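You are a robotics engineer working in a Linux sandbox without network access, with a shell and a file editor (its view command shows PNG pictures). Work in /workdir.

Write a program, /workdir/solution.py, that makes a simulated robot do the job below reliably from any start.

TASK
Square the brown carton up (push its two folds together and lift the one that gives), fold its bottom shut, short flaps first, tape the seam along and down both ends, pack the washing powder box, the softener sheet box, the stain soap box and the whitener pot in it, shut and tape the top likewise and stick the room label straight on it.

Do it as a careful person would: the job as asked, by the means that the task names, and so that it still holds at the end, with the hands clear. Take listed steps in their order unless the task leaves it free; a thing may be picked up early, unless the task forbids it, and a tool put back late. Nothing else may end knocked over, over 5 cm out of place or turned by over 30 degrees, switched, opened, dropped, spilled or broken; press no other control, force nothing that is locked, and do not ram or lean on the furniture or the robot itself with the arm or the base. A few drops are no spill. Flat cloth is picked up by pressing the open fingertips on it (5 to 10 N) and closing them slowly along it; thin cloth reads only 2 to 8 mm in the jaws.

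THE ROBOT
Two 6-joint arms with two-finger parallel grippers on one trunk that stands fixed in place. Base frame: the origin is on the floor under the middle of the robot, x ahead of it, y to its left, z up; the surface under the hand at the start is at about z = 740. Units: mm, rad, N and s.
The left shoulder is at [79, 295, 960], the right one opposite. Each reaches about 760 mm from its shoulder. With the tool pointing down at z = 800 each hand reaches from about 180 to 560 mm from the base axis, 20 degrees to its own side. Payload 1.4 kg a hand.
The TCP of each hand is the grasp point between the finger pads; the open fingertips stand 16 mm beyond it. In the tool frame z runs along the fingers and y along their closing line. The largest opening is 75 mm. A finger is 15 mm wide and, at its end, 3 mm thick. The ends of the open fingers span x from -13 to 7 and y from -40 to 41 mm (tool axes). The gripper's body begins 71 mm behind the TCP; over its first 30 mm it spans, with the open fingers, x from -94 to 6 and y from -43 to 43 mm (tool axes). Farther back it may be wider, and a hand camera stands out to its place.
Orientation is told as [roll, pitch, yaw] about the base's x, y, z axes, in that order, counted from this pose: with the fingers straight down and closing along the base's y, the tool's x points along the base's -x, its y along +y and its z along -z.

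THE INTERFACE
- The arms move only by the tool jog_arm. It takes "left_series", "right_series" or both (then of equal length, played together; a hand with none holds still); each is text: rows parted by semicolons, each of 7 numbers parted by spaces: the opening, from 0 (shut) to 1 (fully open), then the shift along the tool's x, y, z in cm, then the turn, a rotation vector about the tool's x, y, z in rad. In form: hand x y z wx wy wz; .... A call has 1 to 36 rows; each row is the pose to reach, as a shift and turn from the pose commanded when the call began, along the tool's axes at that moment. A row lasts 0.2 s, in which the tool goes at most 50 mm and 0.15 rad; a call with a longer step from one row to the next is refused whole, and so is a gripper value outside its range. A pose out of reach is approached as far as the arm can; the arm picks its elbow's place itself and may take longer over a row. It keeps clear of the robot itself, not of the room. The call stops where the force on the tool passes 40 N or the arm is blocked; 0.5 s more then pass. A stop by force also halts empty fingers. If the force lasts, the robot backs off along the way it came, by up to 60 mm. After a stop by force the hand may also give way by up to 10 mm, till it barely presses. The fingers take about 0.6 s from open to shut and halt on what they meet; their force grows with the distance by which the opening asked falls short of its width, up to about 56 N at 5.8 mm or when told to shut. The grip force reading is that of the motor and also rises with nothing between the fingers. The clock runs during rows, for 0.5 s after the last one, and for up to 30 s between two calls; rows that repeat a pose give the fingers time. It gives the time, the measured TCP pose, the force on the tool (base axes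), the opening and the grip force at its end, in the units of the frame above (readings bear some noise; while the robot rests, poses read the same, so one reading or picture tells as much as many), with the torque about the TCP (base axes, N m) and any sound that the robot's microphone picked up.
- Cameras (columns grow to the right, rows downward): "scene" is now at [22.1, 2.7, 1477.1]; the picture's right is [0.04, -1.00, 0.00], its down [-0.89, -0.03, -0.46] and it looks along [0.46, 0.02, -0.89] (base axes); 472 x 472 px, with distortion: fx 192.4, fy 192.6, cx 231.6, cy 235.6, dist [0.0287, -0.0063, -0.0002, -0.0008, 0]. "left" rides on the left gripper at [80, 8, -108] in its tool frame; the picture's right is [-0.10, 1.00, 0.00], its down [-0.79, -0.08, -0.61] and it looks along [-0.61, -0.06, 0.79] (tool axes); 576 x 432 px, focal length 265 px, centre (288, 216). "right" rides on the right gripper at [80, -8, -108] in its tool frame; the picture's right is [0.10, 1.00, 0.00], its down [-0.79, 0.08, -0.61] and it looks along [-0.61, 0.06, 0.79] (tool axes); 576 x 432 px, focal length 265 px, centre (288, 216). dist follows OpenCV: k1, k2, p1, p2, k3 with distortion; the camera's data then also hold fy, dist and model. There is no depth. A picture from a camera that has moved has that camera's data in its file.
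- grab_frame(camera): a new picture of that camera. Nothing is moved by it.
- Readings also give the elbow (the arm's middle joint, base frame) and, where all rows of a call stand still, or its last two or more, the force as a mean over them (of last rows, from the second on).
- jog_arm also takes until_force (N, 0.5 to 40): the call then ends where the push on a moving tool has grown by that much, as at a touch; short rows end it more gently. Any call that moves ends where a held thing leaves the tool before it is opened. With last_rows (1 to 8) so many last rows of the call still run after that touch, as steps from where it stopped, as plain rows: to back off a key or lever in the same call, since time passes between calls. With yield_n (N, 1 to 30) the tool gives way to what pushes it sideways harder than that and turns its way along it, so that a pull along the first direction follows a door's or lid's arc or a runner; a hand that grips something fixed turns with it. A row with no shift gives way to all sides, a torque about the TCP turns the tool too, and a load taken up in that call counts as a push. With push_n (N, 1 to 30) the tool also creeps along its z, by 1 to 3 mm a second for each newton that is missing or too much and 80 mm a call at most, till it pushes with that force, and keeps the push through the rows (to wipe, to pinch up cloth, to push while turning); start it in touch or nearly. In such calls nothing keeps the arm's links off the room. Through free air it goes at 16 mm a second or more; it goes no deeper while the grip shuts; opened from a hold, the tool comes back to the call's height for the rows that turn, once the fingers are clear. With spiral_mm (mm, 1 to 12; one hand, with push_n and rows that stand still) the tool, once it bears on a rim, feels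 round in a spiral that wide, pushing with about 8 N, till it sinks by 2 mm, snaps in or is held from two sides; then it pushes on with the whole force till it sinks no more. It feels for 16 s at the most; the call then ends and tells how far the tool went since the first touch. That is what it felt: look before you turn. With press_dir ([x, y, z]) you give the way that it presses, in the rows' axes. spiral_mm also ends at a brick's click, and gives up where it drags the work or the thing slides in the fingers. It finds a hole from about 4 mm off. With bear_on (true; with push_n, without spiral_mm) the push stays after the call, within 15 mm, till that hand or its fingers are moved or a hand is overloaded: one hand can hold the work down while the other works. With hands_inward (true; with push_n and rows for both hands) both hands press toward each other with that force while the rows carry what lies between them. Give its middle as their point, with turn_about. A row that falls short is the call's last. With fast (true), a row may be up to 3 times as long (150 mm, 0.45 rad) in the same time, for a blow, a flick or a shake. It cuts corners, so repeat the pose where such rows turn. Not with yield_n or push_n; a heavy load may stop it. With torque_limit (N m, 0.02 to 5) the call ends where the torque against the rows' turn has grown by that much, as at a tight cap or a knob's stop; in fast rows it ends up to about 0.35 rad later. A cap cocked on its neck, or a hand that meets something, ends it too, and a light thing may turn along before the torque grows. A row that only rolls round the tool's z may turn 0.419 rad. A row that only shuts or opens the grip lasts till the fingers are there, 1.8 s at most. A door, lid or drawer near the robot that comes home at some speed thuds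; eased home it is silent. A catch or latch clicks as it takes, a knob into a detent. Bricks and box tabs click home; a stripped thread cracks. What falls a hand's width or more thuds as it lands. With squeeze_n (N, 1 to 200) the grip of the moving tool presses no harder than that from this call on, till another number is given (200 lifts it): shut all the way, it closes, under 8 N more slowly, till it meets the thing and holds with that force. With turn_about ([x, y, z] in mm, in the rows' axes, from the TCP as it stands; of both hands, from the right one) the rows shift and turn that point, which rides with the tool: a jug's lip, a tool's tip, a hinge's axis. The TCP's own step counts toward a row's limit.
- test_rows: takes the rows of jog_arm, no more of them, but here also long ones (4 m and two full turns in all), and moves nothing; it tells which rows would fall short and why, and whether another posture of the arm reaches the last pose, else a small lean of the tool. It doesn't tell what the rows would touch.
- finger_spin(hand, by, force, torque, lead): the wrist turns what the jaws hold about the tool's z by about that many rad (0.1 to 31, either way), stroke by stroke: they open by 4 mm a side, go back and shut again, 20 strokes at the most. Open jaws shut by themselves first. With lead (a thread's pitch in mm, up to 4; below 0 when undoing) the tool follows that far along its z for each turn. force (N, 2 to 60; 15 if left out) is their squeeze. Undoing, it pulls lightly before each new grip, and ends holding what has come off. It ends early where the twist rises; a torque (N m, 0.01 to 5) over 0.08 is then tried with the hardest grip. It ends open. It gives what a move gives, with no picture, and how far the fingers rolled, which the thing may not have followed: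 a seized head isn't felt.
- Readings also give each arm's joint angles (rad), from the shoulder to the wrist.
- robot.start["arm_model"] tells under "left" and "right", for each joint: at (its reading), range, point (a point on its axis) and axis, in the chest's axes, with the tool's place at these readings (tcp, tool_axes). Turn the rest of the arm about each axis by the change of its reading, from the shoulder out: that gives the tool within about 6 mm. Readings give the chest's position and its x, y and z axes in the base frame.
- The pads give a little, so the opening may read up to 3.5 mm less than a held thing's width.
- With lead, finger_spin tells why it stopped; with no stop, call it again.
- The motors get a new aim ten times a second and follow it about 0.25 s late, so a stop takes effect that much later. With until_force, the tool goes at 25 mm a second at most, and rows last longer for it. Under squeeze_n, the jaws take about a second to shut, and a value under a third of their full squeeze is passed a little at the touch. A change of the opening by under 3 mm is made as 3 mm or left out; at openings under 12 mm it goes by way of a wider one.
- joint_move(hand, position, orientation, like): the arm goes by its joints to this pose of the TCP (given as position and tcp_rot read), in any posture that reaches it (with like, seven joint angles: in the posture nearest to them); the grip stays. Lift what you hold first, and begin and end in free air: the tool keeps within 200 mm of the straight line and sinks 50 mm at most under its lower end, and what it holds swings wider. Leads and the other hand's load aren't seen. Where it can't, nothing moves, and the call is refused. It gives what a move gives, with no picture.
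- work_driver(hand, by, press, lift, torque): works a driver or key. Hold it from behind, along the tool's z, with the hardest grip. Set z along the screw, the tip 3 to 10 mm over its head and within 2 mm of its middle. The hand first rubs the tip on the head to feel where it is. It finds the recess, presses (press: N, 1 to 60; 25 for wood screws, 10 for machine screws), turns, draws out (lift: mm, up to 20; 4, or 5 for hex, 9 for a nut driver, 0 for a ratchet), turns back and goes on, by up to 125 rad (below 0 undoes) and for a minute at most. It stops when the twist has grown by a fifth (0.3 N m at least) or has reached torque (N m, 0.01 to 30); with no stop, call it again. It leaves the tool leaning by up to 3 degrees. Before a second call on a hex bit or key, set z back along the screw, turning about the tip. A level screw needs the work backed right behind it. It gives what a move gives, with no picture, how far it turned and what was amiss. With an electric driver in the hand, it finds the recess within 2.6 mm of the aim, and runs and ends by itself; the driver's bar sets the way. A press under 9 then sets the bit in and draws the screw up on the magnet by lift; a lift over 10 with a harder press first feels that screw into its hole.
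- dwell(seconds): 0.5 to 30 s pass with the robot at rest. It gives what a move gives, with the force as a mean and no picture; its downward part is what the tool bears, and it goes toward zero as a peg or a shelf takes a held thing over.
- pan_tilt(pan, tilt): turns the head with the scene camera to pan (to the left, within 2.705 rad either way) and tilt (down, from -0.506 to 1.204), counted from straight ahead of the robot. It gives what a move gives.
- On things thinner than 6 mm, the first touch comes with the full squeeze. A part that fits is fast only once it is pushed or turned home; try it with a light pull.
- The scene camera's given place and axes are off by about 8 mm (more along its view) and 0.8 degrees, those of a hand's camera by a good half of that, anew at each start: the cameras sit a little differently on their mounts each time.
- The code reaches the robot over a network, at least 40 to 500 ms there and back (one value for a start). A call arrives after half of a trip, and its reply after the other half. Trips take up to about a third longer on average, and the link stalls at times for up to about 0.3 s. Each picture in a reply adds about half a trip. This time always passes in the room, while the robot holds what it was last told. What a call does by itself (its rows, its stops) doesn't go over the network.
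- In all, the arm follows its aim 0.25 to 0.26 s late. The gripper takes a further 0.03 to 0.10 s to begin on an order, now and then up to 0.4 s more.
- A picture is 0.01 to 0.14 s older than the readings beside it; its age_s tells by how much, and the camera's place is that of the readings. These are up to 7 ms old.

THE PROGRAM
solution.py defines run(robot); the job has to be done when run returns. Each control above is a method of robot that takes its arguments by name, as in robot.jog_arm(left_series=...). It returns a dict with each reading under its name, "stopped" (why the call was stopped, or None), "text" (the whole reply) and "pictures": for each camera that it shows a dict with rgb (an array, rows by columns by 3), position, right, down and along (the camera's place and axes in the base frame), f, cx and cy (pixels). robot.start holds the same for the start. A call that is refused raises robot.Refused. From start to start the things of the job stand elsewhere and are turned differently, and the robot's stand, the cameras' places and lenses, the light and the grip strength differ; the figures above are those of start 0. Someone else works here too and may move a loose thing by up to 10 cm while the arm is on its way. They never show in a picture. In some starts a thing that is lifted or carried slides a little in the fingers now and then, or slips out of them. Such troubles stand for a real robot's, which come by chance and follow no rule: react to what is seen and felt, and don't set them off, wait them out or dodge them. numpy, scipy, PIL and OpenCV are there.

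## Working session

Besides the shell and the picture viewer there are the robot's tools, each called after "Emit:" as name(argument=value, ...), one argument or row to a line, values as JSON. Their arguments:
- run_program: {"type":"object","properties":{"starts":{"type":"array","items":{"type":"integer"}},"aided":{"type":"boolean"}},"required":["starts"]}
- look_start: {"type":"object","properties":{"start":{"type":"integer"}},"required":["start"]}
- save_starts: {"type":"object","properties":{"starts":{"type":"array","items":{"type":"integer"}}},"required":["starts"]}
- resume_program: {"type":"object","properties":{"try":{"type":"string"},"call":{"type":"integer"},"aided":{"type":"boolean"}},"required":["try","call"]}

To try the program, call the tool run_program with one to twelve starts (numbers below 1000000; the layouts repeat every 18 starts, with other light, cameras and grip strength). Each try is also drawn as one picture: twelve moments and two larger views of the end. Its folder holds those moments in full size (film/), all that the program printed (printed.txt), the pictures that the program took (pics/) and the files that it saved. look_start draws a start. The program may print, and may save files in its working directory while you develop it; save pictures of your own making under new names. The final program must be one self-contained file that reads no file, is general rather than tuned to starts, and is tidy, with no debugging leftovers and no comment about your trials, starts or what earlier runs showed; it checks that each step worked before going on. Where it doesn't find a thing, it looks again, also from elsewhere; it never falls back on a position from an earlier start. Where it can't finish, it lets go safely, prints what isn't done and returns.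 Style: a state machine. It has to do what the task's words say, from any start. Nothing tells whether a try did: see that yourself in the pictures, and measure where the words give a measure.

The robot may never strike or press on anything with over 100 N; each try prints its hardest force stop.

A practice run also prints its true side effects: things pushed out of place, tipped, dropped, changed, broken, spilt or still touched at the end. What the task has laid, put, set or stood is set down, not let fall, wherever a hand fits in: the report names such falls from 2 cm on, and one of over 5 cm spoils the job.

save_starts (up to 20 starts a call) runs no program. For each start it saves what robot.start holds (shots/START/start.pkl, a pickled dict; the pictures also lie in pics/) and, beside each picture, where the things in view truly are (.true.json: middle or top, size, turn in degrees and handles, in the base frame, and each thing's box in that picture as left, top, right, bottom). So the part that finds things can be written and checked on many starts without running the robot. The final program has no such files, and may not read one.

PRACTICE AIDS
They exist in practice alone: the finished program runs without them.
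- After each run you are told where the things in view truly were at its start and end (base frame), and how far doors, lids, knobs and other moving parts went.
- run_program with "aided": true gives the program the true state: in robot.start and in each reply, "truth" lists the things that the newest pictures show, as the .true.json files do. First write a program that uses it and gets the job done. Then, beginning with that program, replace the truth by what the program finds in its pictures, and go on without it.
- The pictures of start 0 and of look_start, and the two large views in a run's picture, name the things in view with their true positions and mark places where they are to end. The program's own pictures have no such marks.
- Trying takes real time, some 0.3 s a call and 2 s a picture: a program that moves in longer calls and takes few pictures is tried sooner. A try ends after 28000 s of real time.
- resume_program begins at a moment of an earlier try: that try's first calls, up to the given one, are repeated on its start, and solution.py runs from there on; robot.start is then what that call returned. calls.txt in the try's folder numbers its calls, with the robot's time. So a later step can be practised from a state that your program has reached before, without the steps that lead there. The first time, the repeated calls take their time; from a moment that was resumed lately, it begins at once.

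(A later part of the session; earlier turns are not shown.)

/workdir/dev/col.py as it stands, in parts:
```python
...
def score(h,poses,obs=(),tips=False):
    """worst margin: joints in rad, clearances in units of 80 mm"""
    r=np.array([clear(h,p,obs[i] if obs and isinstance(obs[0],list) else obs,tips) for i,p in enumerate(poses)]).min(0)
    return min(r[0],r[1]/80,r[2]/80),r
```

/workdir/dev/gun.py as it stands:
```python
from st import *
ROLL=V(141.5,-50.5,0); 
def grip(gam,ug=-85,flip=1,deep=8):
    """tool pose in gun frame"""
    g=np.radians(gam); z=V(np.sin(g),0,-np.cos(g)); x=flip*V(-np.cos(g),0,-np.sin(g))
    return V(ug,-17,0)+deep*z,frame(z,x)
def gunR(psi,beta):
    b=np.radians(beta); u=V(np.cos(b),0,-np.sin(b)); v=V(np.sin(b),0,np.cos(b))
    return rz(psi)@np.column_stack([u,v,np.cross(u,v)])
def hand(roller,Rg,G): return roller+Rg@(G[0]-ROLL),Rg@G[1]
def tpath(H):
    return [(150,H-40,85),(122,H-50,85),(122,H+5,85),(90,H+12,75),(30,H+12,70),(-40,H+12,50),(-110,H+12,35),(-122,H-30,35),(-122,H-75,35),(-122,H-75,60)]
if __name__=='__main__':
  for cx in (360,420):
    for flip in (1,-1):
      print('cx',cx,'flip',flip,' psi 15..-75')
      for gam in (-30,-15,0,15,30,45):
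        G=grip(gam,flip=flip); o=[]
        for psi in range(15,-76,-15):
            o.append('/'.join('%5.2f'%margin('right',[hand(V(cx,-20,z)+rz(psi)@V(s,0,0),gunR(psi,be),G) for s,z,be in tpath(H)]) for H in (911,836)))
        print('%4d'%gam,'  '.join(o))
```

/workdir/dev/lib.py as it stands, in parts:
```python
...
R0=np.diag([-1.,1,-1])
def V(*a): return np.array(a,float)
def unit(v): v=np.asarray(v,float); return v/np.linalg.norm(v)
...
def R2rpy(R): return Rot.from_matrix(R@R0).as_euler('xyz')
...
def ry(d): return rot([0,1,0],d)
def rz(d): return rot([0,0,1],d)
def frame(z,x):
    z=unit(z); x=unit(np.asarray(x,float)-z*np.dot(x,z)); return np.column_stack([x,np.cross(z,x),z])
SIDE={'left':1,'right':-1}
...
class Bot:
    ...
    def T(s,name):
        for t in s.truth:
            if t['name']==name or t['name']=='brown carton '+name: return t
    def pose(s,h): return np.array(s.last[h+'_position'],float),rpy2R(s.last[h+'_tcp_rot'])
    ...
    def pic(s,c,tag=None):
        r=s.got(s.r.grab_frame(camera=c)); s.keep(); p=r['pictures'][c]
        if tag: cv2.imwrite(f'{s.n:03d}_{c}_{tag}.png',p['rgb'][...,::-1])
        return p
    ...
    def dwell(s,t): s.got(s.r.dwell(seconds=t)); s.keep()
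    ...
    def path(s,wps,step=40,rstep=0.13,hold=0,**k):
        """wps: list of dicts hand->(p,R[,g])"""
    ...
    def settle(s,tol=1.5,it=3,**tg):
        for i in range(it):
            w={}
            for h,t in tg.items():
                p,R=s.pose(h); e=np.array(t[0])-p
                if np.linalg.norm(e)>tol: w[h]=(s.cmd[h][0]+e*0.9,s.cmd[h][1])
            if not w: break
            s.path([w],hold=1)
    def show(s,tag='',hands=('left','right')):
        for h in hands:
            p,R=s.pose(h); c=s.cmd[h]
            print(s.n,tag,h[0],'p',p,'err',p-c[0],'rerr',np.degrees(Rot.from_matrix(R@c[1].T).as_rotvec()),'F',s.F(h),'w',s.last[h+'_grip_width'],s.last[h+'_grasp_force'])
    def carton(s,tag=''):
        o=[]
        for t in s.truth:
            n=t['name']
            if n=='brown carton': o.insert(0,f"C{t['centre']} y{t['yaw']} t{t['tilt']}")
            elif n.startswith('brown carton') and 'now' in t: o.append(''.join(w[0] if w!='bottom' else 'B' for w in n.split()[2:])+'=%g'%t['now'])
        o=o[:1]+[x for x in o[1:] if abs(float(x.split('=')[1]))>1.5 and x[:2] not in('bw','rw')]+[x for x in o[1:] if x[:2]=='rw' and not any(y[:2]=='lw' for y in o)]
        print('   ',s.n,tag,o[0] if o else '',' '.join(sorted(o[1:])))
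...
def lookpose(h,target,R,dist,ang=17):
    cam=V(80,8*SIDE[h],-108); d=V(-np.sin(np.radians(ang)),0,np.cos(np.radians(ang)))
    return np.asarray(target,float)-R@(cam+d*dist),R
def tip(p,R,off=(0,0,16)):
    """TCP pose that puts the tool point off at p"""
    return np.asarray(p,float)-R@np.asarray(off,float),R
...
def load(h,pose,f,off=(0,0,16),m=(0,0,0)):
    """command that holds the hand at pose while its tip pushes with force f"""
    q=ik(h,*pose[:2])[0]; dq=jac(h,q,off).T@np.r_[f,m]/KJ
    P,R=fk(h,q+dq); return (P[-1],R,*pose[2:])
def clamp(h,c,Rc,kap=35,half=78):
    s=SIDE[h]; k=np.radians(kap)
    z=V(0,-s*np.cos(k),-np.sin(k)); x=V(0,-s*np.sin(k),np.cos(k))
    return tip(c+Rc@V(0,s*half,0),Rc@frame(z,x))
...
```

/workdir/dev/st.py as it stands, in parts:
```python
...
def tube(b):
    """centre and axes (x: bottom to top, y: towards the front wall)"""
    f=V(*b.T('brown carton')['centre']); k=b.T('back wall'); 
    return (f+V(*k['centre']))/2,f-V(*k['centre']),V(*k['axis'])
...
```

View /workdir/tmp/a.png

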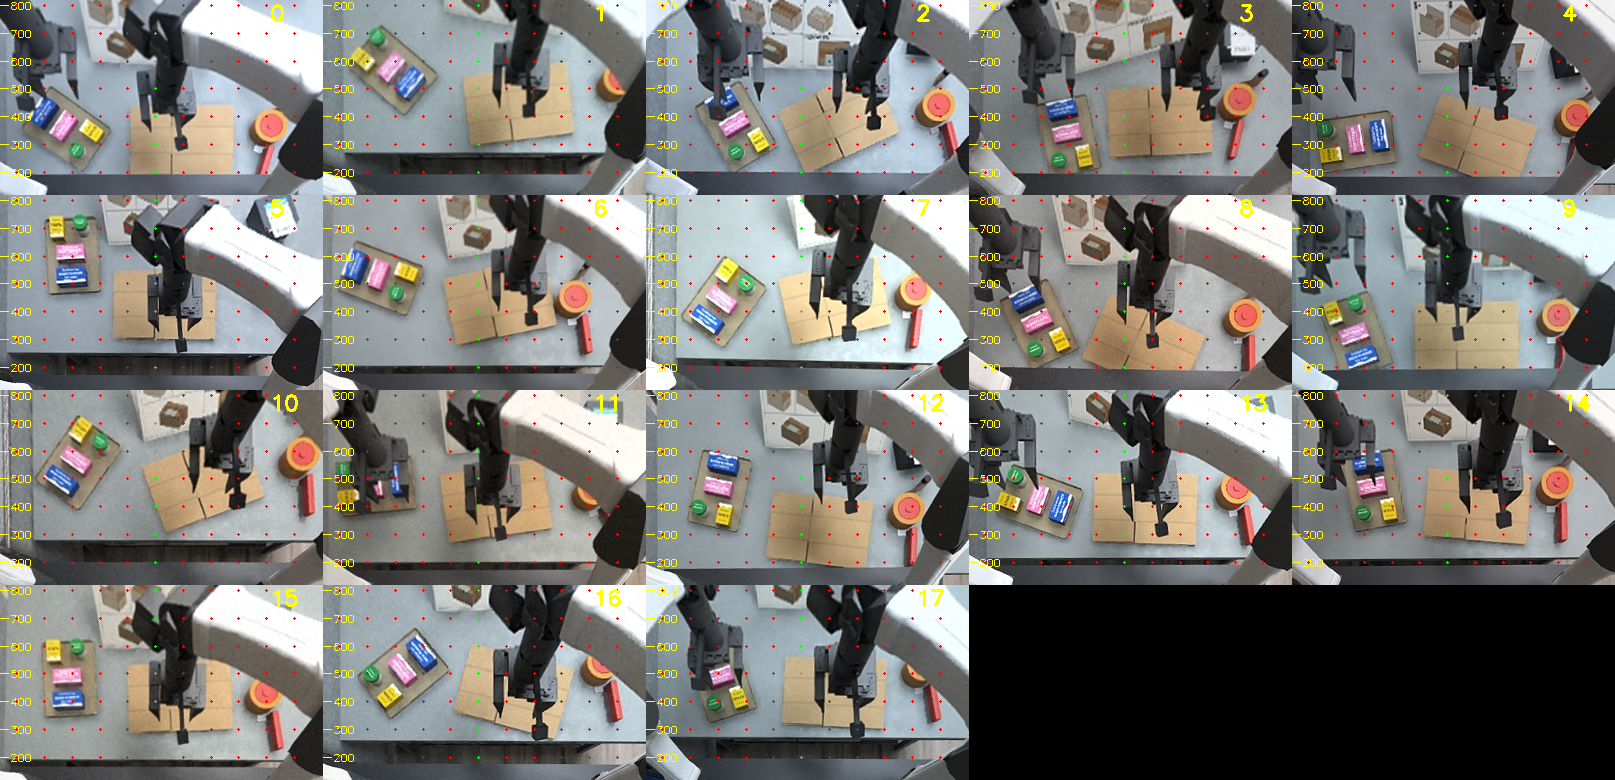

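```bash
cd /workdir
cat >> dev/st.py <<'E'
def cw(c,psi=0,p=0,out=0,f=0,half=78,kap=30,g=1,**k):
    w=dict(k)
    for h,s in SIDE.items():
        P=clamp(h,V(*c),rz(psi)@ry(p),kap,half+out)
        w[h]=(*(load(h,P,rz(psi)@V(0,-s*f,0)) if f else P),g)
    return w
def box(b):
    """centre of the walls and yaw of the seam, from the truth"""
    f=V(*b.T('brown carton')['centre']); k=V(*b.T('back wall')['centre']); d=f-k
    if d[1]<0: d=-d
    return (f+k)/2,np.degrees(np.arctan2(d[1],d[0]))-90
def arc(c,psi,n,d,al,rho=50,gap=8,lat=0):
    """point on the outer face of the flap with outward normal n (carton axes), turned in by al"""
    n=V(*n,0); a=np.radians(al); ez=V(0,0,1)
    return c+rz(psi)@(n*d+48*ez+rho*(ez*np.cos(a)-n*np.sin(a))+gap*(n*np.cos(a)+ez*np.sin(a))+lat*np.cross(ez,n))
E
cat > solution.py <<'E'
import sys; sys.path.insert(0,'/workdir/dev')
from st import *
def run(robot):
    b=Bot(robot,res=(26,51))
    c,psi=box(b); print(c,psi)
    b.path([cw(c,psi,out=50,g=.53),cw(c,psi,out=30,n=3),cw(c,psi,n=4),cw(c,psi,f=14,n=3)],hold=2); b.carton(); b.show()
    g=V(415,-20,864); Z=V(0,0,1)
    b.path([cw(c+35*Z,psi,f=14,n=4)],hold=1); b.carton()
    b.path([cw(g+35*Z,-6,f=14,n=8),cw(g-3*Z,-6,f=14,n=6)],hold=2); b.carton()
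    b.path([cw(g,-6,n=3),cw(g,-6,out=30,n=4),cw(g+V(-30,0,100),0,out=110,p=-30)],hold=1); b.carton()
    c,psi=box(b); print(c,psi); G=.02
    def N(al,gap=8,**k): return dict(k,left=(*tip(arc(c,psi,(-1,0),108,al,gap=gap),rz(psi)@ry(-np.interp(al,(0,90),(20,5)))@R0),G))
    up=lambda w,h,z:{h:(w[h][0]+z*Z,*w[h][1:])}
    b.path([up(N(0,35),'left',60),N(0,35)],hold=1); b.carton()
    for top,w in ((45,0),(90,0),(90,20),(120,0),(140,0)):
        b.path([N(a) for a in range(0,top+1,15)]+[N(top)],hold=2); b.carton('in')
        if w: b.dwell(w)
        b.path([N(a) for a in range(top,top-76,-15) if a>-10],hold=2); b.carton('out')
    b.pic('scene'); b.show()
E
```

```text
(no output)
```

Emit:
resume_program(
  try="026_start0",
  call=51,
  aided=true,
)

```text
start 0: the program crashed; ended at 150 s after 0 calls; force stops 0; side effects: none; picture: runs/027_start0/film.png
truly, at the start (base frame, mm): brown carton middle [308.0, -19.0, 742.0], turned -90.0 degrees; washing powder box middle [401.0, 391.0, 760.0], turned 145.0 degrees; brown carton inside top [266.0, -19.0, 818.0], turned -90.0 degrees; softener sheet box middle [352.0, 321.0, 757.0], turned 145.0 degrees; stain soap box middle [335.0, 222.0, 757.0], turned 145.0 degrees; whitener pot middle [264.0, 271.0, 764.0], turned 145.0 degrees; room label middle [550.0, -365.0, 815.0], turned -108.0 degrees; brown carton left bottom flap middle [226.0, 17.0, 748.0], turned to 0.0 degrees (shut 90.0, open 0.0); brown carton left wall middle [308.0, 16.0, 748.0], turned to 2.0 degrees (shut 90.0, open 0.0); brown carton front bottom flap middle [222.0, -18.0, 742.0], turned to 0.0 degrees (shut 90.0, open 0.0); brown carton left top flap middle [391.0, 16.0, 748.0], turned to 0.0 degrees (shut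 90.0, open 0.0); brown carton front top flap middle [395.0, -19.0, 742.0], turned to 0.0 degrees (shut 90.0, open 0.0); brown carton back bottom flap middle [221.0, -168.0, 751.0], turned to 0.0 degrees (shut 90.0, open 0.0); brown carton back wall middle [307.0, -169.0, 751.0], turned to 178.0 degrees (shut 90.0, open 0.0); goods tray middle [350.0, 319.0, 746.0], turned 145.0 degrees; brown carton back top flap middle [394.0, -169.0, 751.0], turned to 0.0 degrees (shut 90.0, open 0.0)
truly, at the end (base frame, mm): brown carton middle [303.0, 55.0, 864.0], turned -174.0 degrees; washing powder box middle [401.0, 391.0, 760.0], turned 145.0 degrees; brown carton inside top [311.0, -21.0, 906.0], turned -174.0 degrees; softener sheet box middle [352.0, 321.0, 757.0], turned 145.0 degrees; stain soap box middle [335.0, 222.0, 757.0], turned 145.0 degrees; whitener pot middle [264.0, 271.0, 764.0], turned 145.0 degrees; room label middle [550.0, -365.0, 815.0], turned -108.0 degrees; brown carton back wall middle [319.0, -98.0, 864.0], turned to 89.9 degrees (shut 90.0, open 0.0); brown carton back bottom flap middle [319.0, -98.0, 950.0], turned to -0.1 degrees (shut 90.0, open 0.0); brown carton back top flap middle [319.0, -97.0, 778.0], turned to 0.2 degrees (shut 90.0, open 0.0); brown carton front bottom flap middle [303.0, 55.0, 950.0], turned to 0.7 degrees (shut 90.0, open 0.0); brown carton front top flap middle [303.0, 55.0, 778.0], turned to 0.9 degrees (shut 90.0, open 0.0); brown carton left wall middle [422.0, -10.0, 864.0], turned to 90.1 degrees (shut 90.0, open 0.0); brown carton left bottom flap middle [423.0, -10.0, 946.0], turned to -0.2 degrees (shut 90.0, open 0.0); brown carton left top flap middle [422.0, -10.0, 782.0], turned to 1.3 degrees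 (shut 90.0, open 0.0); goods tray middle [350.0, 319.0, 746.0], turned 145.0 degrees
truly, parts that move: brown carton left bottom flap turns from 90 (shut) to 0 (open) degrees: 0 at the start, -0.2 to 0 on the way, -0.2 at the end; brown carton left wall turns from 90 (shut) to 0 (open) degrees: 2 at the start, 2 to 120.9 on the way, 90.1 at the end; brown carton front bottom flap turns from 90 (shut) to 0 (open) degrees: 0 at the start, 0 to 0.7 on the way, 0.7 at the end; brown carton left top flap turns from 90 (shut) to 0 (open) degrees: 0 at the start, 0 to 1.3 on the way, 1.3 at the end; brown carton front top flap turns from 90 (shut) to 0 (open) degrees: 0 at the start, -3.8 to 1.1 on the way, 0.9 at the end; brown carton back bottom flap turns from 90 (shut) to 0 (open) degrees: 0 at the start, -0.1 to 0 on the way, -0.1 at the end; brown carton back wall turns from 90 (shut) to 0 (open) degrees: 178 at the start, 59.1 to 178 on the way, 89.9 at the end; brown carton back top flap turns from 90 (shut) to 0 (open) degrees: 0 at the start, 0 to 0.2 on the way, 0.2 at the end
[311.  -21.5 864. ] 5.970015980857028
!! reach left row 9 [301.4  69.9 872. ] [0.28, 0.3, 2.7, -0.43, 0.64, 2.25] -0.19
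reach
```

```bash
cd /workdir; cat > dev/dry.py <<'E'
"""dry run of solution.py: rows are taken as reached, truth stays as at the start"""
import sys,os,re,glob; sys.path[:0]=['/workdir','/workdir/dev']
from lib import *
import lib
class Fake:
    def __init__(s):
        src=open('/workdir/solution.py').read(); m=re.search(r'res=\((\d+),(\d+)\)',src)
        if m: s.start=pickle.load(open(glob.glob(f'/workdir/runs/{int(m[1]):03d}*/state.pkl')[0],'rb'))[int(m[2])][2]
        else:
            n=sys.argv[1] if len(sys.argv)>1 else '0'; s.start=pickle.load(open(f'/workdir/shots/{n}/start.pkl','rb'))
            s.start['truth']=[t for f in glob.glob(f'/workdir/shots/{n}/pics/*true.json') for t in json.load(open(f))['things']]
        s.l=dict(s.start); s.l.update(text='',stopped=None); s.t=0
    def __getattr__(s,n):
        def f(**k):
            if n=='grab_frame': return dict(pictures={k['camera']:dict(rgb=np.zeros((4,4,3),np.uint8))})
            s.t+=k.get('seconds',.6)+.2*max(k.get(h+'_series','').count(';')+1 for h in SIDE)
            return s.l
        return f
keep=Bot.keep
def k2(s):
    for h in SIDE: s.last[h+'_position']=s.cmd[h][0]; s.last[h+'_tcp_rot']=R2rpy(s.cmd[h][1])
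Bot.keep=k2; Bot.show=Bot.carton=lambda *a,**k:None
os.chdir('/tmp'); import solution; r=Fake(); solution.run(r); print('dry ok, %.0f s'%r.t)
E
sed -i 's/cw(c,psi,/cw(c,psi,-30,/g; s/cw(c+35\*Z,psi,/cw(c+35*Z,psi,-30,/; s/Z,-6,f/Z,-6,-30,f/g; s/cw(g,-6,/cw(g,-6,-30,/g' solution.py; python dev/dry.py
```

```text
[311.  -21.5 864. ] 5.970015980857028
!! reach left row 11 [297.5  69.4 870.9] [0.33, 0.39, 2.88, -1.06, 0.82, 2.09] -0.03
reach
```

```bash
cd /workdir; sed -i 's/c,psi=box(b); print(c,psi)$/c,psi=box(b); psi=0/' solution.py; python dev/dry.py
```

```text
  # 52 ['']
  # 53 ['']
  # 54 ['']
  # 55 ['']
[311.  -21.5 864. ] 5.970015980857028
!! reach left row 13 [ 163.3  -36.9 1037. ] [1.32, 0.32, 1.2, 1.57, 1.92, 1.41] -0.03reach
```

```bash
cd /workdir; sed -i "s/s.l.update(text='',/s.l.update(text='clock',/" dev/dry.py; cat >> dev/lib.py <<'E'
import sys
DRY='dry' in os.path.basename(sys.argv[0]) if sys.argv else False
E
python - <<'E'
s=open('/workdir/dev/st.py').read()
s=s.replace('def box(b):','def box(b,dry=None):').replace("""    f=V(*b.T('brown carton')['centre']); k=V(*b.T('back wall')['centre']); d=f-k
""","""    if DRY and dry: return V(*dry[:3]),dry[3]
    f=V(*b.T('brown carton')['centre']); k=V(*b.T('back wall')['centre']); d=f-k
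""")
open('/workdir/dev/st.py','w').write(s)
E
sed -i 's/c,psi=box(b); print(c,psi); G/c,psi=box(b,(415,-20,864,-6)); print(c,psi); G/' solution.py; python dev/dry.py
```

```text
[415. -20. 864.] -6
dry ok, 61 s
```

Emit:
resume_program(
  try="026_start0",
  call=51,
  aided=true,
)

```text
start 0: the program ran to its end; ended at 212 s after 17 calls; force stops 0; side effects: none; picture: runs/028_start0/film.png
truly, at the start (base frame, mm): brown carton middle [308.0, -19.0, 742.0], turned -90.0 degrees; washing powder box middle [401.0, 391.0, 760.0], turned 145.0 degrees; brown carton inside top [266.0, -19.0, 818.0], turned -90.0 degrees; softener sheet box middle [352.0, 321.0, 757.0], turned 145.0 degrees; stain soap box middle [335.0, 222.0, 757.0], turned 145.0 degrees; whitener pot middle [264.0, 271.0, 764.0], turned 145.0 degrees; room label middle [550.0, -365.0, 815.0], turned -108.0 degrees; brown carton left bottom flap middle [226.0, 17.0, 748.0], turned to 0.0 degrees (shut 90.0, open 0.0); brown carton left wall middle [308.0, 16.0, 748.0], turned to 2.0 degrees (shut 90.0, open 0.0); brown carton front bottom flap middle [222.0, -18.0, 742.0], turned to 0.0 degrees (shut 90.0, open 0.0); brown carton left top flap middle [391.0, 16.0, 748.0], turned to 0.0 degrees (shut 90.0, open 0.0); brown carton front top flap middle [395.0, -19.0, 742.0], turned to 0.0 degrees (shut 90.0, open 0.0); brown carton back bottom flap middle [221.0, -168.0, 751.0], turned to 0.0 degrees (shut 90.0, open 0.0); brown carton back wall middle [307.0, -169.0, 751.0], turned to 178.0 degrees (shut 90.0, open 0.0); goods tray middle [350.0, 319.0, 746.0], turned 145.0 degrees; brown carton back top flap middle [394.0, -169.0, 751.0], turned to 0.0 degrees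 (shut 90.0, open 0.0)
truly, at the end (base frame, mm): brown carton middle [476.0, -11.0, 864.0], turned 172.0 degrees; washing powder box middle [401.0, 391.0, 760.0], turned 145.0 degrees; brown carton inside top [465.0, -87.0, 906.0], turned 172.0 degrees; softener sheet box middle [352.0, 321.0, 757.0], turned 145.0 degrees; stain soap box middle [335.0, 222.0, 757.0], turned 145.0 degrees; whitener pot middle [264.0, 271.0, 764.0], turned 145.0 degrees; room label middle [550.0, -365.0, 815.0], turned -108.0 degrees; brown carton right bottom flap middle [322.0, -57.0, 946.0], turned to 1.3 degrees (shut 90.0, open 0.0); brown carton back bottom flap middle [386.0, -136.0, 950.0], turned to -1.4 degrees (shut 90.0, open 0.0); brown carton right wall middle [321.0, -56.0, 864.0], turned to 61.5 degrees (shut 90.0, open 0.0); brown carton back wall middle [387.0, -135.0, 864.0], turned to 118.5 degrees (shut 90.0, open 0.0); brown carton front bottom flap middle [476.0, -11.0, 950.0], turned to 0.7 degrees (shut 90.0, open 0.0); brown carton right top flap middle [321.0, -56.0, 782.0], turned to 0.2 degrees (shut 90.0, open 0.0); brown carton back top flap middle [387.0, -135.0, 778.0], turned to 0.4 degrees (shut 90.0, open 0.0); brown carton left bottom flap middle [542.0, -90.0, 946.0], turned to -0.1 degrees (shut 90.0, open 0.0); brown carton left wall middle [542.0, -90.0, 864.0], turned to 61.5 degrees (shut 90.0, open 0.0)
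truly, parts that move: brown carton left bottom flap turns from 90 (shut) to 0 (open) degrees: 0 at the start, -0.2 to 0 on the way, -0.1 at the end; brown carton left wall turns from 90 (shut) to 0 (open) degrees: 2 at the start, 2 to 90.1 on the way, 61.5 at the end; brown carton front bottom flap turns from 90 (shut) to 0 (open) degrees: 0 at the start, 0 to 0.7 on the way, 0.7 at the end; brown carton left top flap turns from 90 (shut) to 0 (open) degrees: 0 at the start, 0 to 1.3 on the way, 1.3 at the end; brown carton front top flap turns from 90 (shut) to 0 (open) degrees: 0 at the start, 0 to 0.9 on the way, 0.1 at the end; brown carton back bottom flap turns from 90 (shut) to 0 (open) degrees: 0 at the start, -3.5 to 0.5 on the way, -1.4 at the end; brown carton back wall turns from 90 (shut) to 0 (open) degrees: 178 at the start, 89.9 to 178 on the way, 118.5 at the end; brown carton back top flap turns from 90 (shut) to 0 (open) degrees: 0 at the start, -0.4 to 0.4 on the way, 0.4 at the end
    52  C[356.0, 42.0, 864.0] y-175.0 t90 lw=51
52  l p [296.6  59.7 880. ] err [ 0.4  4.5 -5.6] rerr [1.3 0.7 1.4] F [-3.   3.6  1.7] w 74.9 0.1
52  r p [ 299.4 -103.3  879.8] err [ 4.9 -3.3 -2.1] rerr [-1.6 -0.3 -1.4] F [ 0.8 -2.9  1.3] w 74.9 0.0
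    53  C[358.0, 42.0, 864.0] y-175.0 t90 lw=50.5
    54  C[421.0, 21.0, 864.0] y173.0 t90 lw=39.8
    55  C[414.0, 41.0, 864.0] y168.0 t90 lw=58.8
[362. -15. 864.] -42.87890360333854
    56  C[414.0, 41.0, 864.0] y168.0 t90 lw=58.8
    57 in C[440.0, 18.0, 864.0] y169.0 t90 lw=59.6
    58 out C[440.0, 18.0, 864.0] y169.0 t90 lw=59.6
    59 in C[476.0, -10.0, 864.0] y172.0 t90 rBf=1.9 rw=61.5
    60 out C[476.0, -10.0, 864.0] y172.0 t90 lw=61.5
    61 in C[476.0, -10.0, 864.0] y172.0 t90 rBf=1.8 rw=61.5
    63 out C[476.0, -10.0, 864.0] y172.0 t90 lw=61.5
    64 in C[476.0, -11.0, 864.0] y172.0 t90 bBf=-2.7 rBf=10.1 rw=61.5
    65 out C[476.0, -11.0, 864.0] y172.0 t90 lw=61.5
    66 in C[476.0, -11.0, 864.0] y172.0 t90 bBf=-3.5 rBf=11.7 rw=61.5
    67 out C[476.0, -11.0, 864.0] y172.0 t90 lw=61.5
68  l p [312.7  29.4 953.1] err [ 1.  -2.3 -3.1] rerr [0.6 0.4 0.1] F [ 5.7 -6.1  2.2] w 1.3 0.0
68  r p [ 382.9 -222.6  965.3] err [ 1.9 -0.7 -5.6] rerr [-0.8  1.1 -0.2] F [-0.2  1.4 -1.8] w 74.9 0.0
```

```bash
cd /workdir
cat >> dev/col.py <<'E'
def ear(h,c,Rc,phi,p=0,cam=1,half=73,rho=50,lat=0,g=0):
    """pinch on the upper flap at side s (carton axes: z up the tube, y to the left); phi outward bend"""
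    s=SIDE[h]; a=np.radians(phi); u=V(0,s*np.sin(a),np.cos(a)); ex=V(1,0,0); k=np.radians(p)
    z=-u*np.cos(k)+ex*np.sin(k); x=cam*(ex*np.cos(k)+u*np.sin(k))
    return (*tip(c+Rc@(V(lat,s*half,48)+rho*u),Rc@frame(z,x),(0,0,10)),g)
E
cat > tmp/s.py <<'E'
import sys; sys.path.insert(0,'/workdir/dev')
from col import *
for half,zc in ((73,853),(108,818)):
  res=[]
  for phi,p,cam in itertools.product((0,20,40,55,70,85,100),(-30,-15,0,15,30),(1,-1)):
    o=[]
    for t in (0,15,30,45,60,75,90):
        c=V(415,-20,np.interp(t,(0,40,90),(zc,915,864))); Rc=ry(t-90)
        o.append(min(score(h,[ear(h,c,Rc,phi,p,cam,half)])[0] for h in SIDE))
    res.append((min(o),sum(np.array(o)>0.05),phi,p,cam,np.round(o,2).tolist()))
  res.sort(key=lambda r:(-r[1],-r[0]))
  for r in res[:7]: print(half,*r[2:])
E
python tmp/s.py
```

```text
73 55 -15 -1 [0.07, 0.31, 0.64, 0.67, 0.64, 0.34, -0.01]
73 70 -15 -1 [0.28, 0.42, 0.41, 0.4, 0.39, 0.15, -0.18]
73 70 0 -1 [-0.49, 0.18, 0.3, 0.3, 0.31, 0.31, 0.31]
73 55 0 -1 [-0.82, 0.08, 0.34, 0.63, 0.61, 0.59, 0.57]
73 40 -15 -1 [-0.05, 0.21, 0.59, 0.96, 0.68, 0.36, -0.01]
73 20 -15 -1 [-0.0, 0.06, 0.66, 0.86, 0.57, 0.24, -0.37]
73 40 -30 -1 [0.15, 0.47, 0.89, 0.6, 0.28, -0.09, -0.62]
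108 70 0 -1 [-0.64, 0.14, 0.2, 0.23, 0.27, 0.3, 0.31]
108 55 -15 -1 [-0.1, 0.27, 0.62, 0.62, 0.52, 0.21, -0.12]
108 40 -15 -1 [-0.52, 0.14, 0.55, 0.9, 0.6, 0.29, -0.08]
108 55 -30 -1 [0.19, 0.52, 0.77, 0.42, 0.11, -0.24, -0.76]
108 55 0 -1 [-0.98, 0.03, 0.32, 0.54, 0.55, 0.57, 0.43]
108 40 0 -1 [-1.34, -0.08, 0.27, 0.65, 0.89, 0.71, 0.39]
108 20 0 -1 [-1.37, -0.09, 0.24, 0.73, 0.88, 0.58, 0.25]
```

```bash
cd /workdir; cat >> dev/col.py <<'E'
def earw(c,Rc,phi,p=0,th=90,lat=0,g=0,hands=('left','right'),stage=2,**k):
    """stage 0 before the flap, 1 round its edge, 2 pinched"""
    w=dict(k); t=np.radians(th)
    for h in hands:
        s=SIDE[h]; cc=V(*c)+Rc@V(s*75*np.cos(t),0,0); half=75*np.sin(t)-2
        P=ear(h,cc,Rc,phi,p,-1,half,50,lat,g)
        if stage<2:
            e=cc+Rc@V(lat,s*half,123); P=(*tip(e,P[1],(0,0,-8 if stage else 45)),1)
        w[h]=P
    return w
E
cat > solution.py <<'E'
import sys; sys.path.insert(0,'/workdir/dev')
from col import *
def run(robot):
    b=Bot(robot,res=(26,51)); Z=V(0,0,1)
    c,psi=box(b); Rc=rz(psi)
    b.path([{h:(b.cmd[h][0]+(-30,SIDE[h]*40,120),None) for h in SIDE},earw(c,Rc,40,stage=0),earw(c,Rc,40,stage=1,n=4)],hold=1); b.carton()
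    b.path([earw(c,Rc,40,n=6)],hold=2); b.carton(); b.show()
    g=V(400,-20,864); Rg=rz(-8)
    b.path([earw(c+25*Z,Rc,60,n=4),earw(g+25*Z,Rg,60,n=6)],hold=1); b.carton()
    b.path([earw(g+25*Z,Rg,60,th=t) for t in range(90,136,5)],hold=2); b.carton('over'); b.show()
    b.dwell(5)
    g=V(415,-20,864)
    b.path([earw(g+25*Z,Rg,60,th=t) for t in range(135,89,-5)]+[earw(g,Rg,45,n=5)],hold=2); b.carton()
    L=earw(g,Rg,45,hands=['left'],g=.6)
    b.path([dict(L,n=3),earw(g,Rg,45,hands=['left'],stage=0,n=4)],hold=1); b.carton()
    c,psi=box(b,(415,-20,864,-8)); print(c,psi); G=.02
    def N(al,gap=8,**k): return dict(k,left=(*tip(arc(c,psi,(-1,0),108,al,gap=gap),rz(psi)@ry(-np.interp(al,(0,90),(20,5)))@R0),G))
    up=lambda w,h,z:{h:(w[h][0]+V(*z),*w[h][1:])}
    b.path([up(N(0,35),'left',(0,120,70)),up(N(0,35),'left',(0,0,50)),N(0,35)],hold=1); b.carton()
    for top,w in ((45,0),(90,0),(90,20),(120,0),(140,0)):
        b.path([N(a) for a in range(0,top+1,15)]+[N(top)],hold=2); b.carton('in')
        if w: b.dwell(w)
        b.path([N(a) for a in range(top,top-76,-15) if a>-10],hold=2); b.carton('out')
    b.pic('scene'); b.show()
E
python dev/dry.py
```

```text
[415. -20. 864.] -8
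dry ok, 72 s
```

Emit:
resume_program(
  try="026_start0",
  call=51,
  aided=true,
)

```text
start 0: the program ran to its end; ended at 225 s after 21 calls; force stops 0; side effects: kit carton back bottom is still touched; kit carton right bottom is still touched; picture: runs/029_start0/film.png
truly, at the start (base frame, mm): brown carton middle [308.0, -19.0, 742.0], turned -90.0 degrees; washing powder box middle [401.0, 391.0, 760.0], turned 145.0 degrees; brown carton inside top [266.0, -19.0, 818.0], turned -90.0 degrees; softener sheet box middle [352.0, 321.0, 757.0], turned 145.0 degrees; stain soap box middle [335.0, 222.0, 757.0], turned 145.0 degrees; whitener pot middle [264.0, 271.0, 764.0], turned 145.0 degrees; room label middle [550.0, -365.0, 815.0], turned -108.0 degrees; brown carton left bottom flap middle [226.0, 17.0, 748.0], turned to 0.0 degrees (shut 90.0, open 0.0); brown carton left wall middle [308.0, 16.0, 748.0], turned to 2.0 degrees (shut 90.0, open 0.0); brown carton front bottom flap middle [222.0, -18.0, 742.0], turned to 0.0 degrees (shut 90.0, open 0.0); brown carton left top flap middle [391.0, 16.0, 748.0], turned to 0.0 degrees (shut 90.0, open 0.0); brown carton front top flap middle [395.0, -19.0, 742.0], turned to 0.0 degrees (shut 90.0, open 0.0); brown carton back bottom flap middle [221.0, -168.0, 751.0], turned to 0.0 degrees (shut 90.0, open 0.0); brown carton back wall middle [307.0, -169.0, 751.0], turned to 178.0 degrees (shut 90.0, open 0.0); goods tray middle [350.0, 319.0, 746.0], turned 145.0 degrees; brown carton back top flap middle [394.0, -169.0, 751.0], turned to 0.0 degrees (shut 90.0, open 0.0)
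truly, at the end (base frame, mm): brown carton middle [504.0, 33.0, 893.0], turned 179.0 degrees; washing powder box middle [401.0, 391.0, 760.0], turned 145.0 degrees; softener sheet box middle [352.0, 321.0, 757.0], turned 145.0 degrees; stain soap box middle [335.0, 222.0, 757.0], turned 145.0 degrees; whitener pot middle [264.0, 271.0, 764.0], turned 145.0 degrees; room label middle [550.0, -365.0, 815.0], turned -108.0 degrees; brown carton back bottom flap middle [388.0, -106.0, 936.0], turned to -32.5 degrees (shut 90.0, open 0.0); brown carton right bottom flap middle [340.0, -40.0, 952.0], turned to 14.2 degrees (shut 90.0, open 0.0); brown carton right wall middle [337.0, -12.0, 875.0], turned to 42.3 degrees (shut 90.0, open 0.0); brown carton back wall middle [392.0, -66.0, 863.0], turned to 137.7 degrees (shut 90.0, open 0.0); brown carton right top flap middle [339.0, 9.0, 796.0], turned to -1.4 degrees (shut 90.0, open 0.0); brown carton front bottom flap middle [501.0, 30.0, 977.0], turned to -29.8 degrees (shut 90.0, open 0.0); brown carton back top flap middle [395.0, -43.0, 780.0], turned to 1.4 degrees (shut 90.0, open 0.0); brown carton left bottom flap middle [556.0, -42.0, 961.0], turned to -0.2 degrees (shut 90.0, open 0.0); brown carton left wall middle [559.0, -21.0, 881.0], turned to 42.3 degrees (shut 90.0, open 0.0); brown carton front top flap middle [507.0, 55.0, 810.0], turned to -0.5 degrees (shut 90.0, open 0.0)
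truly, parts that move: brown carton left bottom flap turns from 90 (shut) to 0 (open) degrees: 0 at the start, -0.2 to 0 on the way, -0.2 at the end; brown carton left wall turns from 90 (shut) to 0 (open) degrees: 2 at the start, 2 to 122.5 on the way, 42.3 at the end; brown carton front bottom flap turns from 90 (shut) to 0 (open) degrees: 0 at the start, -54.3 to 0.7 on the way, -29.8 at the end; brown carton left top flap turns from 90 (shut) to 0 (open) degrees: 0 at the start, 0 to 1.3 on the way, 1.3 at the end; brown carton front top flap turns from 90 (shut) to 0 (open) degrees: 0 at the start, -0.5 to 0.9 on the way, -0.5 at the end; brown carton back bottom flap turns from 90 (shut) to 0 (open) degrees: 0 at the start, -57.7 to 0 on the way, -32.5 at the end; brown carton back wall turns from 90 (shut) to 0 (open) degrees: 178 at the start, 57.5 to 178 on the way, 137.7 at the end; brown carton back top flap turns from 90 (shut) to 0 (open) degrees: 0 at the start, -2.7 to 3.7 on the way, 1.4 at the end
    52  C[303.0, 55.0, 864.0] y-174.0 t90 lw=90.1
    53  C[305.0, 50.0, 864.0] y-171.0 t90 bBf=-35.6 fBf=-37.3 lw=84.6
53  l p [298.2  93.5 971. ] err [-1.2  4.  13. ] rerr [ 0.7 -0.   1.4] F [ 0.1  2.8 11. ] w 2.6 55.9
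53  r p [ 327.4 -143.7  971. ] err [  4.8 -11.2  13. ] rerr [-3.8  0.3 -4.3] F [ 0.6 -4.7 10.8] w 3.0 56.2
    54  C[419.0, 52.0, 867.0] y177.0 t87 bBf=-57.7 fBf=-50.5 lw=76.7
    55 over C[364.0, 43.0, 865.0] y176.0 t90 bBf=-55.3 fBf=-54.1 lw=121.9
55  l p [368.3 102.  960.3] err [ 6.5 12.6 -6.7] rerr [ 2.6 -0.1  1.1] F [6.  7.7 2.8] w 2.6 56.4
55  r p [ 437.8 -149.3  955.7] err [ -0.4 -19.9 -11.3] rerr [-4.4  3.1 -3.9] F [-6.4 -6.2 -0.3] w 2.6 56.7
    57  C[431.0, 57.0, 864.0] y178.0 t90 bBf=-47.5 fBf=-44.7 lw=77.4
    58  C[422.0, 70.0, 869.0] y180.0 t92 bBf=-45.7 btf=-2.7 fBf=-25.5 lw=76.4
[404.   -4.5 866.5] -13.582963529836704
  # 59 ['stopped in row 9 (left hand): the held thing left the tool; the commanded pose is now the measured one']
    60  C[407.0, 85.0, 905.0] y180.0 t105 bBf=-33.3 fBf=-29.7 lw=83.2
    61 in C[486.0, 52.0, 900.0] y179.0 t105 bBf=-33.3 fBf=-29.7 lw=50.4 rBf=2.7
    62 out C[457.0, 70.0, 903.0] y179.0 t105 bBf=-33.2 fBf=-29.7 lw=63.6
    63 in C[519.0, 14.0, 890.0] y179.0 t104 bBf=-33.5 fBf=-29.7 lw=32.1 rBf=8.6
    64 out C[462.0, 67.0, 901.0] y179.0 t104 bBf=-33.4 fBf=-29.7 lw=62.3 rBf=2.1
    65 in C[518.0, 15.0, 889.0] y179.0 t104 bBf=-33.7 btf=2.1 fBf=-29.7 lw=32.6 rBf=8.1
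    67 out C[466.0, 64.0, 900.0] y179.0 t105 bBf=-32.9 fBf=-29.7 lw=60.9 rBf=2.1
    68 in C[519.0, 14.0, 889.0] y179.0 t104 bBf=-33 btf=1.9 fBf=-29.7 lw=32.7 rBf=18.5
    69 out C[490.0, 47.0, 897.0] y179.0 t105 bBf=-32.8 fBf=-29.7 lw=49.8 rBf=6.4
    70 in C[518.0, 15.0, 887.0] y178.0 t104 bBf=-33.6 btf=3.7 fBf=-29.7 rBf=29.7 rw=33.7
    71 out C[504.0, 33.0, 893.0] y179.0 t105 bBf=-32.5 fBf=-29.8 lw=42.3 rBf=14.2
72  l p [338.1   8.  952.2] err [ 0.8 -3.6 -6.5] rerr [-0.2  0.9 -0.6] F [ 7.  -6.4  2.5] w 2.0 0.0
72  r p [ 395.8 -130.7  958.8] err [-3.1  3.6  4.4] rerr [ 1.5  1.4 -0.4] F [-0.1 -0.6  0.7] w 2.6 56.3
```

```bash
cd /workdir
cat > solution.py <<'E'
import sys; sys.path.insert(0,'/workdir/dev')
from col import *
def run(robot):
    b=Bot(robot); G=.02; b.strict=False
    L=lambda z,f=0:(*load('left',tip((300,60,z),ori(0,0,0)),[0,0,-f]),G)
    R=lambda y,z,f=0:(*load('right',tip((310,y,z),ori(0,0,0)),[0,0,-f]),G)
    b.path([dict(left=L(900),right=R(-190,900)),dict(left=L(770),right=R(-190,770))],hold=2)
    def sweep(z,f):
        for y0,y1 in ((-190,-130),(-130,-190)):
            b.path([dict(right=R(y1,z,f),n=6)],hold=2); p,_=b.pose('right'); print(f,y1,p,b.F('right')); 
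        b.carton()
    sweep(770,0)
    b.path([dict(left=L(748),right=R(-190,748),n=3),dict(left=L(748,25),right=R(-190,748,8),n=3)],hold=2); b.show()
    sweep(748,8)
    b.path([dict(right=R(-190,748,16),n=3)],hold=2)
    sweep(748,16)
    b.path([dict(left=L(800),right=R(-190,800),n=3)])
E
python dev/dry.py
```

```text
0 -130 [ 310. -130.  786.] [-0.3  0.1 -0.4]
0 -190 [ 310. -190.  786.] [-0.3  0.1 -0.4]
8 -130 [ 307.1 -134.8  752.8] [-0.3  0.1 -0.4]
8 -190 [ 307.5 -192.9  754.7] [-0.3  0.1 -0.4]
16 -130 [ 303.8 -139.8  741.9] [-0.3  0.1 -0.4]
16 -190 [ 304.7 -196.   745.5] [-0.3  0.1 -0.4]
dry ok, 21 s
```

Emit:
run_program(
  starts=[0],
  aided=true,
)

```text
start 0: the program ran to its end; ended at 21 s after 10 calls; force stops 0; side effects: none; picture: runs/030_start0/film.png
truly, at the start (base frame, mm): brown carton middle [308.0, -19.0, 742.0], turned -90.0 degrees; washing powder box middle [401.0, 391.0, 760.0], turned 145.0 degrees; brown carton inside top [266.0, -19.0, 818.0], turned -90.0 degrees; softener sheet box middle [352.0, 321.0, 757.0], turned 145.0 degrees; stain soap box middle [335.0, 222.0, 757.0], turned 145.0 degrees; whitener pot middle [264.0, 271.0, 764.0], turned 145.0 degrees; room label middle [550.0, -365.0, 815.0], turned -108.0 degrees; brown carton left bottom flap middle [226.0, 17.0, 748.0], turned to 0.0 degrees (shut 90.0, open 0.0); brown carton left wall middle [308.0, 16.0, 748.0], turned to 2.0 degrees (shut 90.0, open 0.0); brown carton front bottom flap middle [222.0, -18.0, 742.0], turned to 0.0 degrees (shut 90.0, open 0.0); brown carton left top flap middle [391.0, 16.0, 748.0], turned to 0.0 degrees (shut 90.0, open 0.0); brown carton front top flap middle [395.0, -19.0, 742.0], turned to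 0.0 degrees (shut 90.0, open 0.0); brown carton back bottom flap middle [221.0, -168.0, 751.0], turned to 0.0 degrees (shut 90.0, open 0.0); brown carton back wall middle [307.0, -169.0, 751.0], turned to 178.0 degrees (shut 90.0, open 0.0); goods tray middle [350.0, 319.0, 746.0], turned 145.0 degrees; brown carton back top flap middle [394.0, -169.0, 751.0], turned to 0.0 degrees (shut 90.0, open 0.0)
truly, at the end (base frame, mm): brown carton middle [308.0, -18.0, 742.0], turned -90.0 degrees; washing powder box middle [401.0, 391.0, 760.0], turned 145.0 degrees; brown carton inside top [266.0, -18.0, 818.0], turned -90.0 degrees; softener sheet box middle [352.0, 321.0, 757.0], turned 145.0 degrees; stain soap box middle [335.0, 222.0, 757.0], turned 145.0 degrees; whitener pot middle [264.0, 271.0, 764.0], turned 145.0 degrees; room label middle [550.0, -365.0, 815.0], turned -108.0 degrees; brown carton back wall middle [307.0, -168.0, 751.0], turned to 178.0 degrees (shut 90.0, open 0.0); brown carton left wall middle [308.0, 17.0, 748.0], turned to 2.0 degrees (shut 90.0, open 0.0); brown carton left bottom flap middle [226.0, 17.0, 748.0], turned to 0.0 degrees (shut 90.0, open 0.0); brown carton back bottom flap middle [221.0, -168.0, 751.0], turned to 0.0 degrees (shut 90.0, open 0.0); brown carton back top flap middle [393.0, -169.0, 751.0], turned to 0.0 degrees (shut 90.0, open 0.0); brown carton left top flap middle [391.0, 16.0, 748.0], turned to 0.0 degrees (shut 90.0, open 0.0); brown carton front bottom flap middle [222.0, -18.0, 742.0], turned to 0.0 degrees (shut 90.0, open 0.0); brown carton front top flap middle [394.0, -19.0, 742.0], turned to 0.0 degrees (shut 90.0, open 0.0); red tape gun middle [302.0, -385.0, 769.0], turned -17.0 degrees
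truly, parts that move: brown carton left bottom flap turns from 90 (shut) to 0 (open) degrees: 0 at the start, 0 to 0 on the way, 0 at the end; brown carton left wall turns from 90 (shut) to 0 (open) degrees: 2 at the start, 2 to 2.1 on the way, 2 at the end; brown carton front bottom flap turns from 90 (shut) to 0 (open) degrees: 0 at the start, 0 to 0 on the way, 0 at the end; brown carton left top flap turns from 90 (shut) to 0 (open) degrees: 0 at the start, 0 to 0 on the way, 0 at the end; brown carton front top flap turns from 90 (shut) to 0 (open) degrees: 0 at the start, 0 to 0 on the way, 0 at the end; brown carton back bottom flap turns from 90 (shut) to 0 (open) degrees: 0 at the start, 0 to 0 on the way, 0 at the end; brown carton back wall turns from 90 (shut) to 0 (open) degrees: 178 at the start, 178 to 178 on the way, 178 at the end; brown carton back top flap turns from 90 (shut) to 0 (open) degrees: 0 at the start, 0 to 0 on the way, 0 at the end
0 -130 [ 309.7 -132.3  788.5] [-5.  -4.4  0.3]
0 -190 [ 305.8 -189.4  783.8] [ 5.8  3.7 -2.6]
    3  C[308.0, -19.0, 742.0] y-90.0 t0 lw=2
4  l p [300.7  60.7 763.4] err [ 12.  -23.   41.3] rerr [-5.2 -1.  -0.6] F [ 1.5 -0.7 23.9] w 2.3 0.1
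4  r p [ 310.5 -187.9  767.5] err [ 3.   5.  12.8] rerr [ 0.9 -0.5 -0.4] F [-1.2  0.1 10.8] w 2.3 0.1
8 -130 [ 308.8 -179.8  768.1] [ -1.3 -12.8  12.1]
8 -190 [ 310.7 -187.1  767.5] [ 5.1  2.3 10.8]
    6  C[308.0, -19.0, 742.0] y-90.0 t0 lw=2.1
16 -130 [ 308.8 -179.7  768. ] [ -1.2 -11.6  19.1]
16 -190 [ 310.7 -187.2  767.3] [ 3.2  3.2 17.7]
    9  C[308.0, -19.0, 742.0] y-90.0 t0 lw=2
```

```bash
cd /workdir
cat >> dev/gun.py <<'E'
def gunpose(b,dry=None):
    if DRY and dry: return V(*dry[:2],769),dry[2]
    t=b.T('red tape gun'); print('   gun',t['centre'],t['yaw'],t['tilt']); return V(*t['centre']),t['yaw']
def swing(b,c,yaw,by):
    P0=c+rz(yaw)@V(50,0,0); sg=np.sign(by)
    def w(a,gap,z,**k):
        p=P0+rz(yaw+a)@V(-135,-17+sg*(22+gap),0); p[2]=z
        return dict(k,right=(*tip(p,ori(0,0,60 if sg>0 else -80)),.02))
    b.path([w(0,20,930),w(0,20,762)],hold=1)
    b.path([w(a,0,762,n=2) for a in np.linspace(0,by,7)],hold=2)
    b.path([w(by,25,762,n=2),w(by,25,900)])
E
cat > solution.py <<'E'
import sys; sys.path.insert(0,'/workdir/dev')
from col import *
from gun import *
def run(robot):
    b=Bot(robot); Z=V(0,0,1)
    b.path([dict(right=(V(380,-150,880),ori(0,0,0),1),left=lookpose('left',(380,-150,970),ori(0,-10,-90)@ry(60),300,25))],hold=2)
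    b.pic('left')
    b.path([dict(left=(V(300,300,950),ori(),.02))])
    c,yaw=gunpose(b,(302,-385,-17)) if DRY or b.T('red tape gun') else (V(302,-385,769),-17)
    swing(b,c,yaw,55)
    b.path([dict(right=(V(330,-200,930),ori(0,0,0),1))]); b.pic('scene')
    c,yaw=gunpose(b,(310,-430,38))
    G=grip(15,ug=-55,flip=-1); P=(c+rz(yaw)@G[0],rz(yaw)@G[1])
    b.jm('right',P[0]+140*Z,P[1]); b.pic('right')
    b.path([dict(right=(*P,1),step=25)],hold=1); b.settle(right=P); b.pic('right')
    b.path([dict(right=(None,None,0))],hold=3); b.show(hands=['right']); gunpose(b,(0,0,0))
    b.path([dict(right=(P[0]+170*Z,P[1]),step=20)],hold=2); b.show(hands=['right']); b.pic('right')
    print(b.T('red tape gun'))
E
python dev/dry.py
```

```text
!! reach left row 13 [ 372.  -245.5 1111.2] [1.15, 1.24, 0.24, 2.49, 1.89, -0.28] -5.52reach
```

```bash
cd /workdir; cat >> dev/col.py <<'E'
def view(h,eye,target,angs=(25,38,50),g=1):
    """best hand pose with its camera at eye and target in view"""
    d=unit(V(*target)-V(*eye)); best=None
    for ang in angs:
        dt=V(-np.sin(np.radians(ang)),0,np.cos(np.radians(ang)))
        for ro in range(0,360,15):
            R=rot(d,ro)@frame(d,(0.01,0.02,1))@frame(dt,(1,0,0)).T
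            P=(V(*eye)-R@V(80,8*SIDE[h],-108),R,g); s=min(score(h,[P])[0],.3)-ang/1000
            if best is None or s>best[0]: best=(s,P)
    return best[1]
E
sed -i "s/left=lookpose.*25))\]/left=view('left',(430,170,1000),(400,-150,970),(25,)))]/" solution.py; python dev/dry.py
```

```text
None
dry ok, 26 s
```

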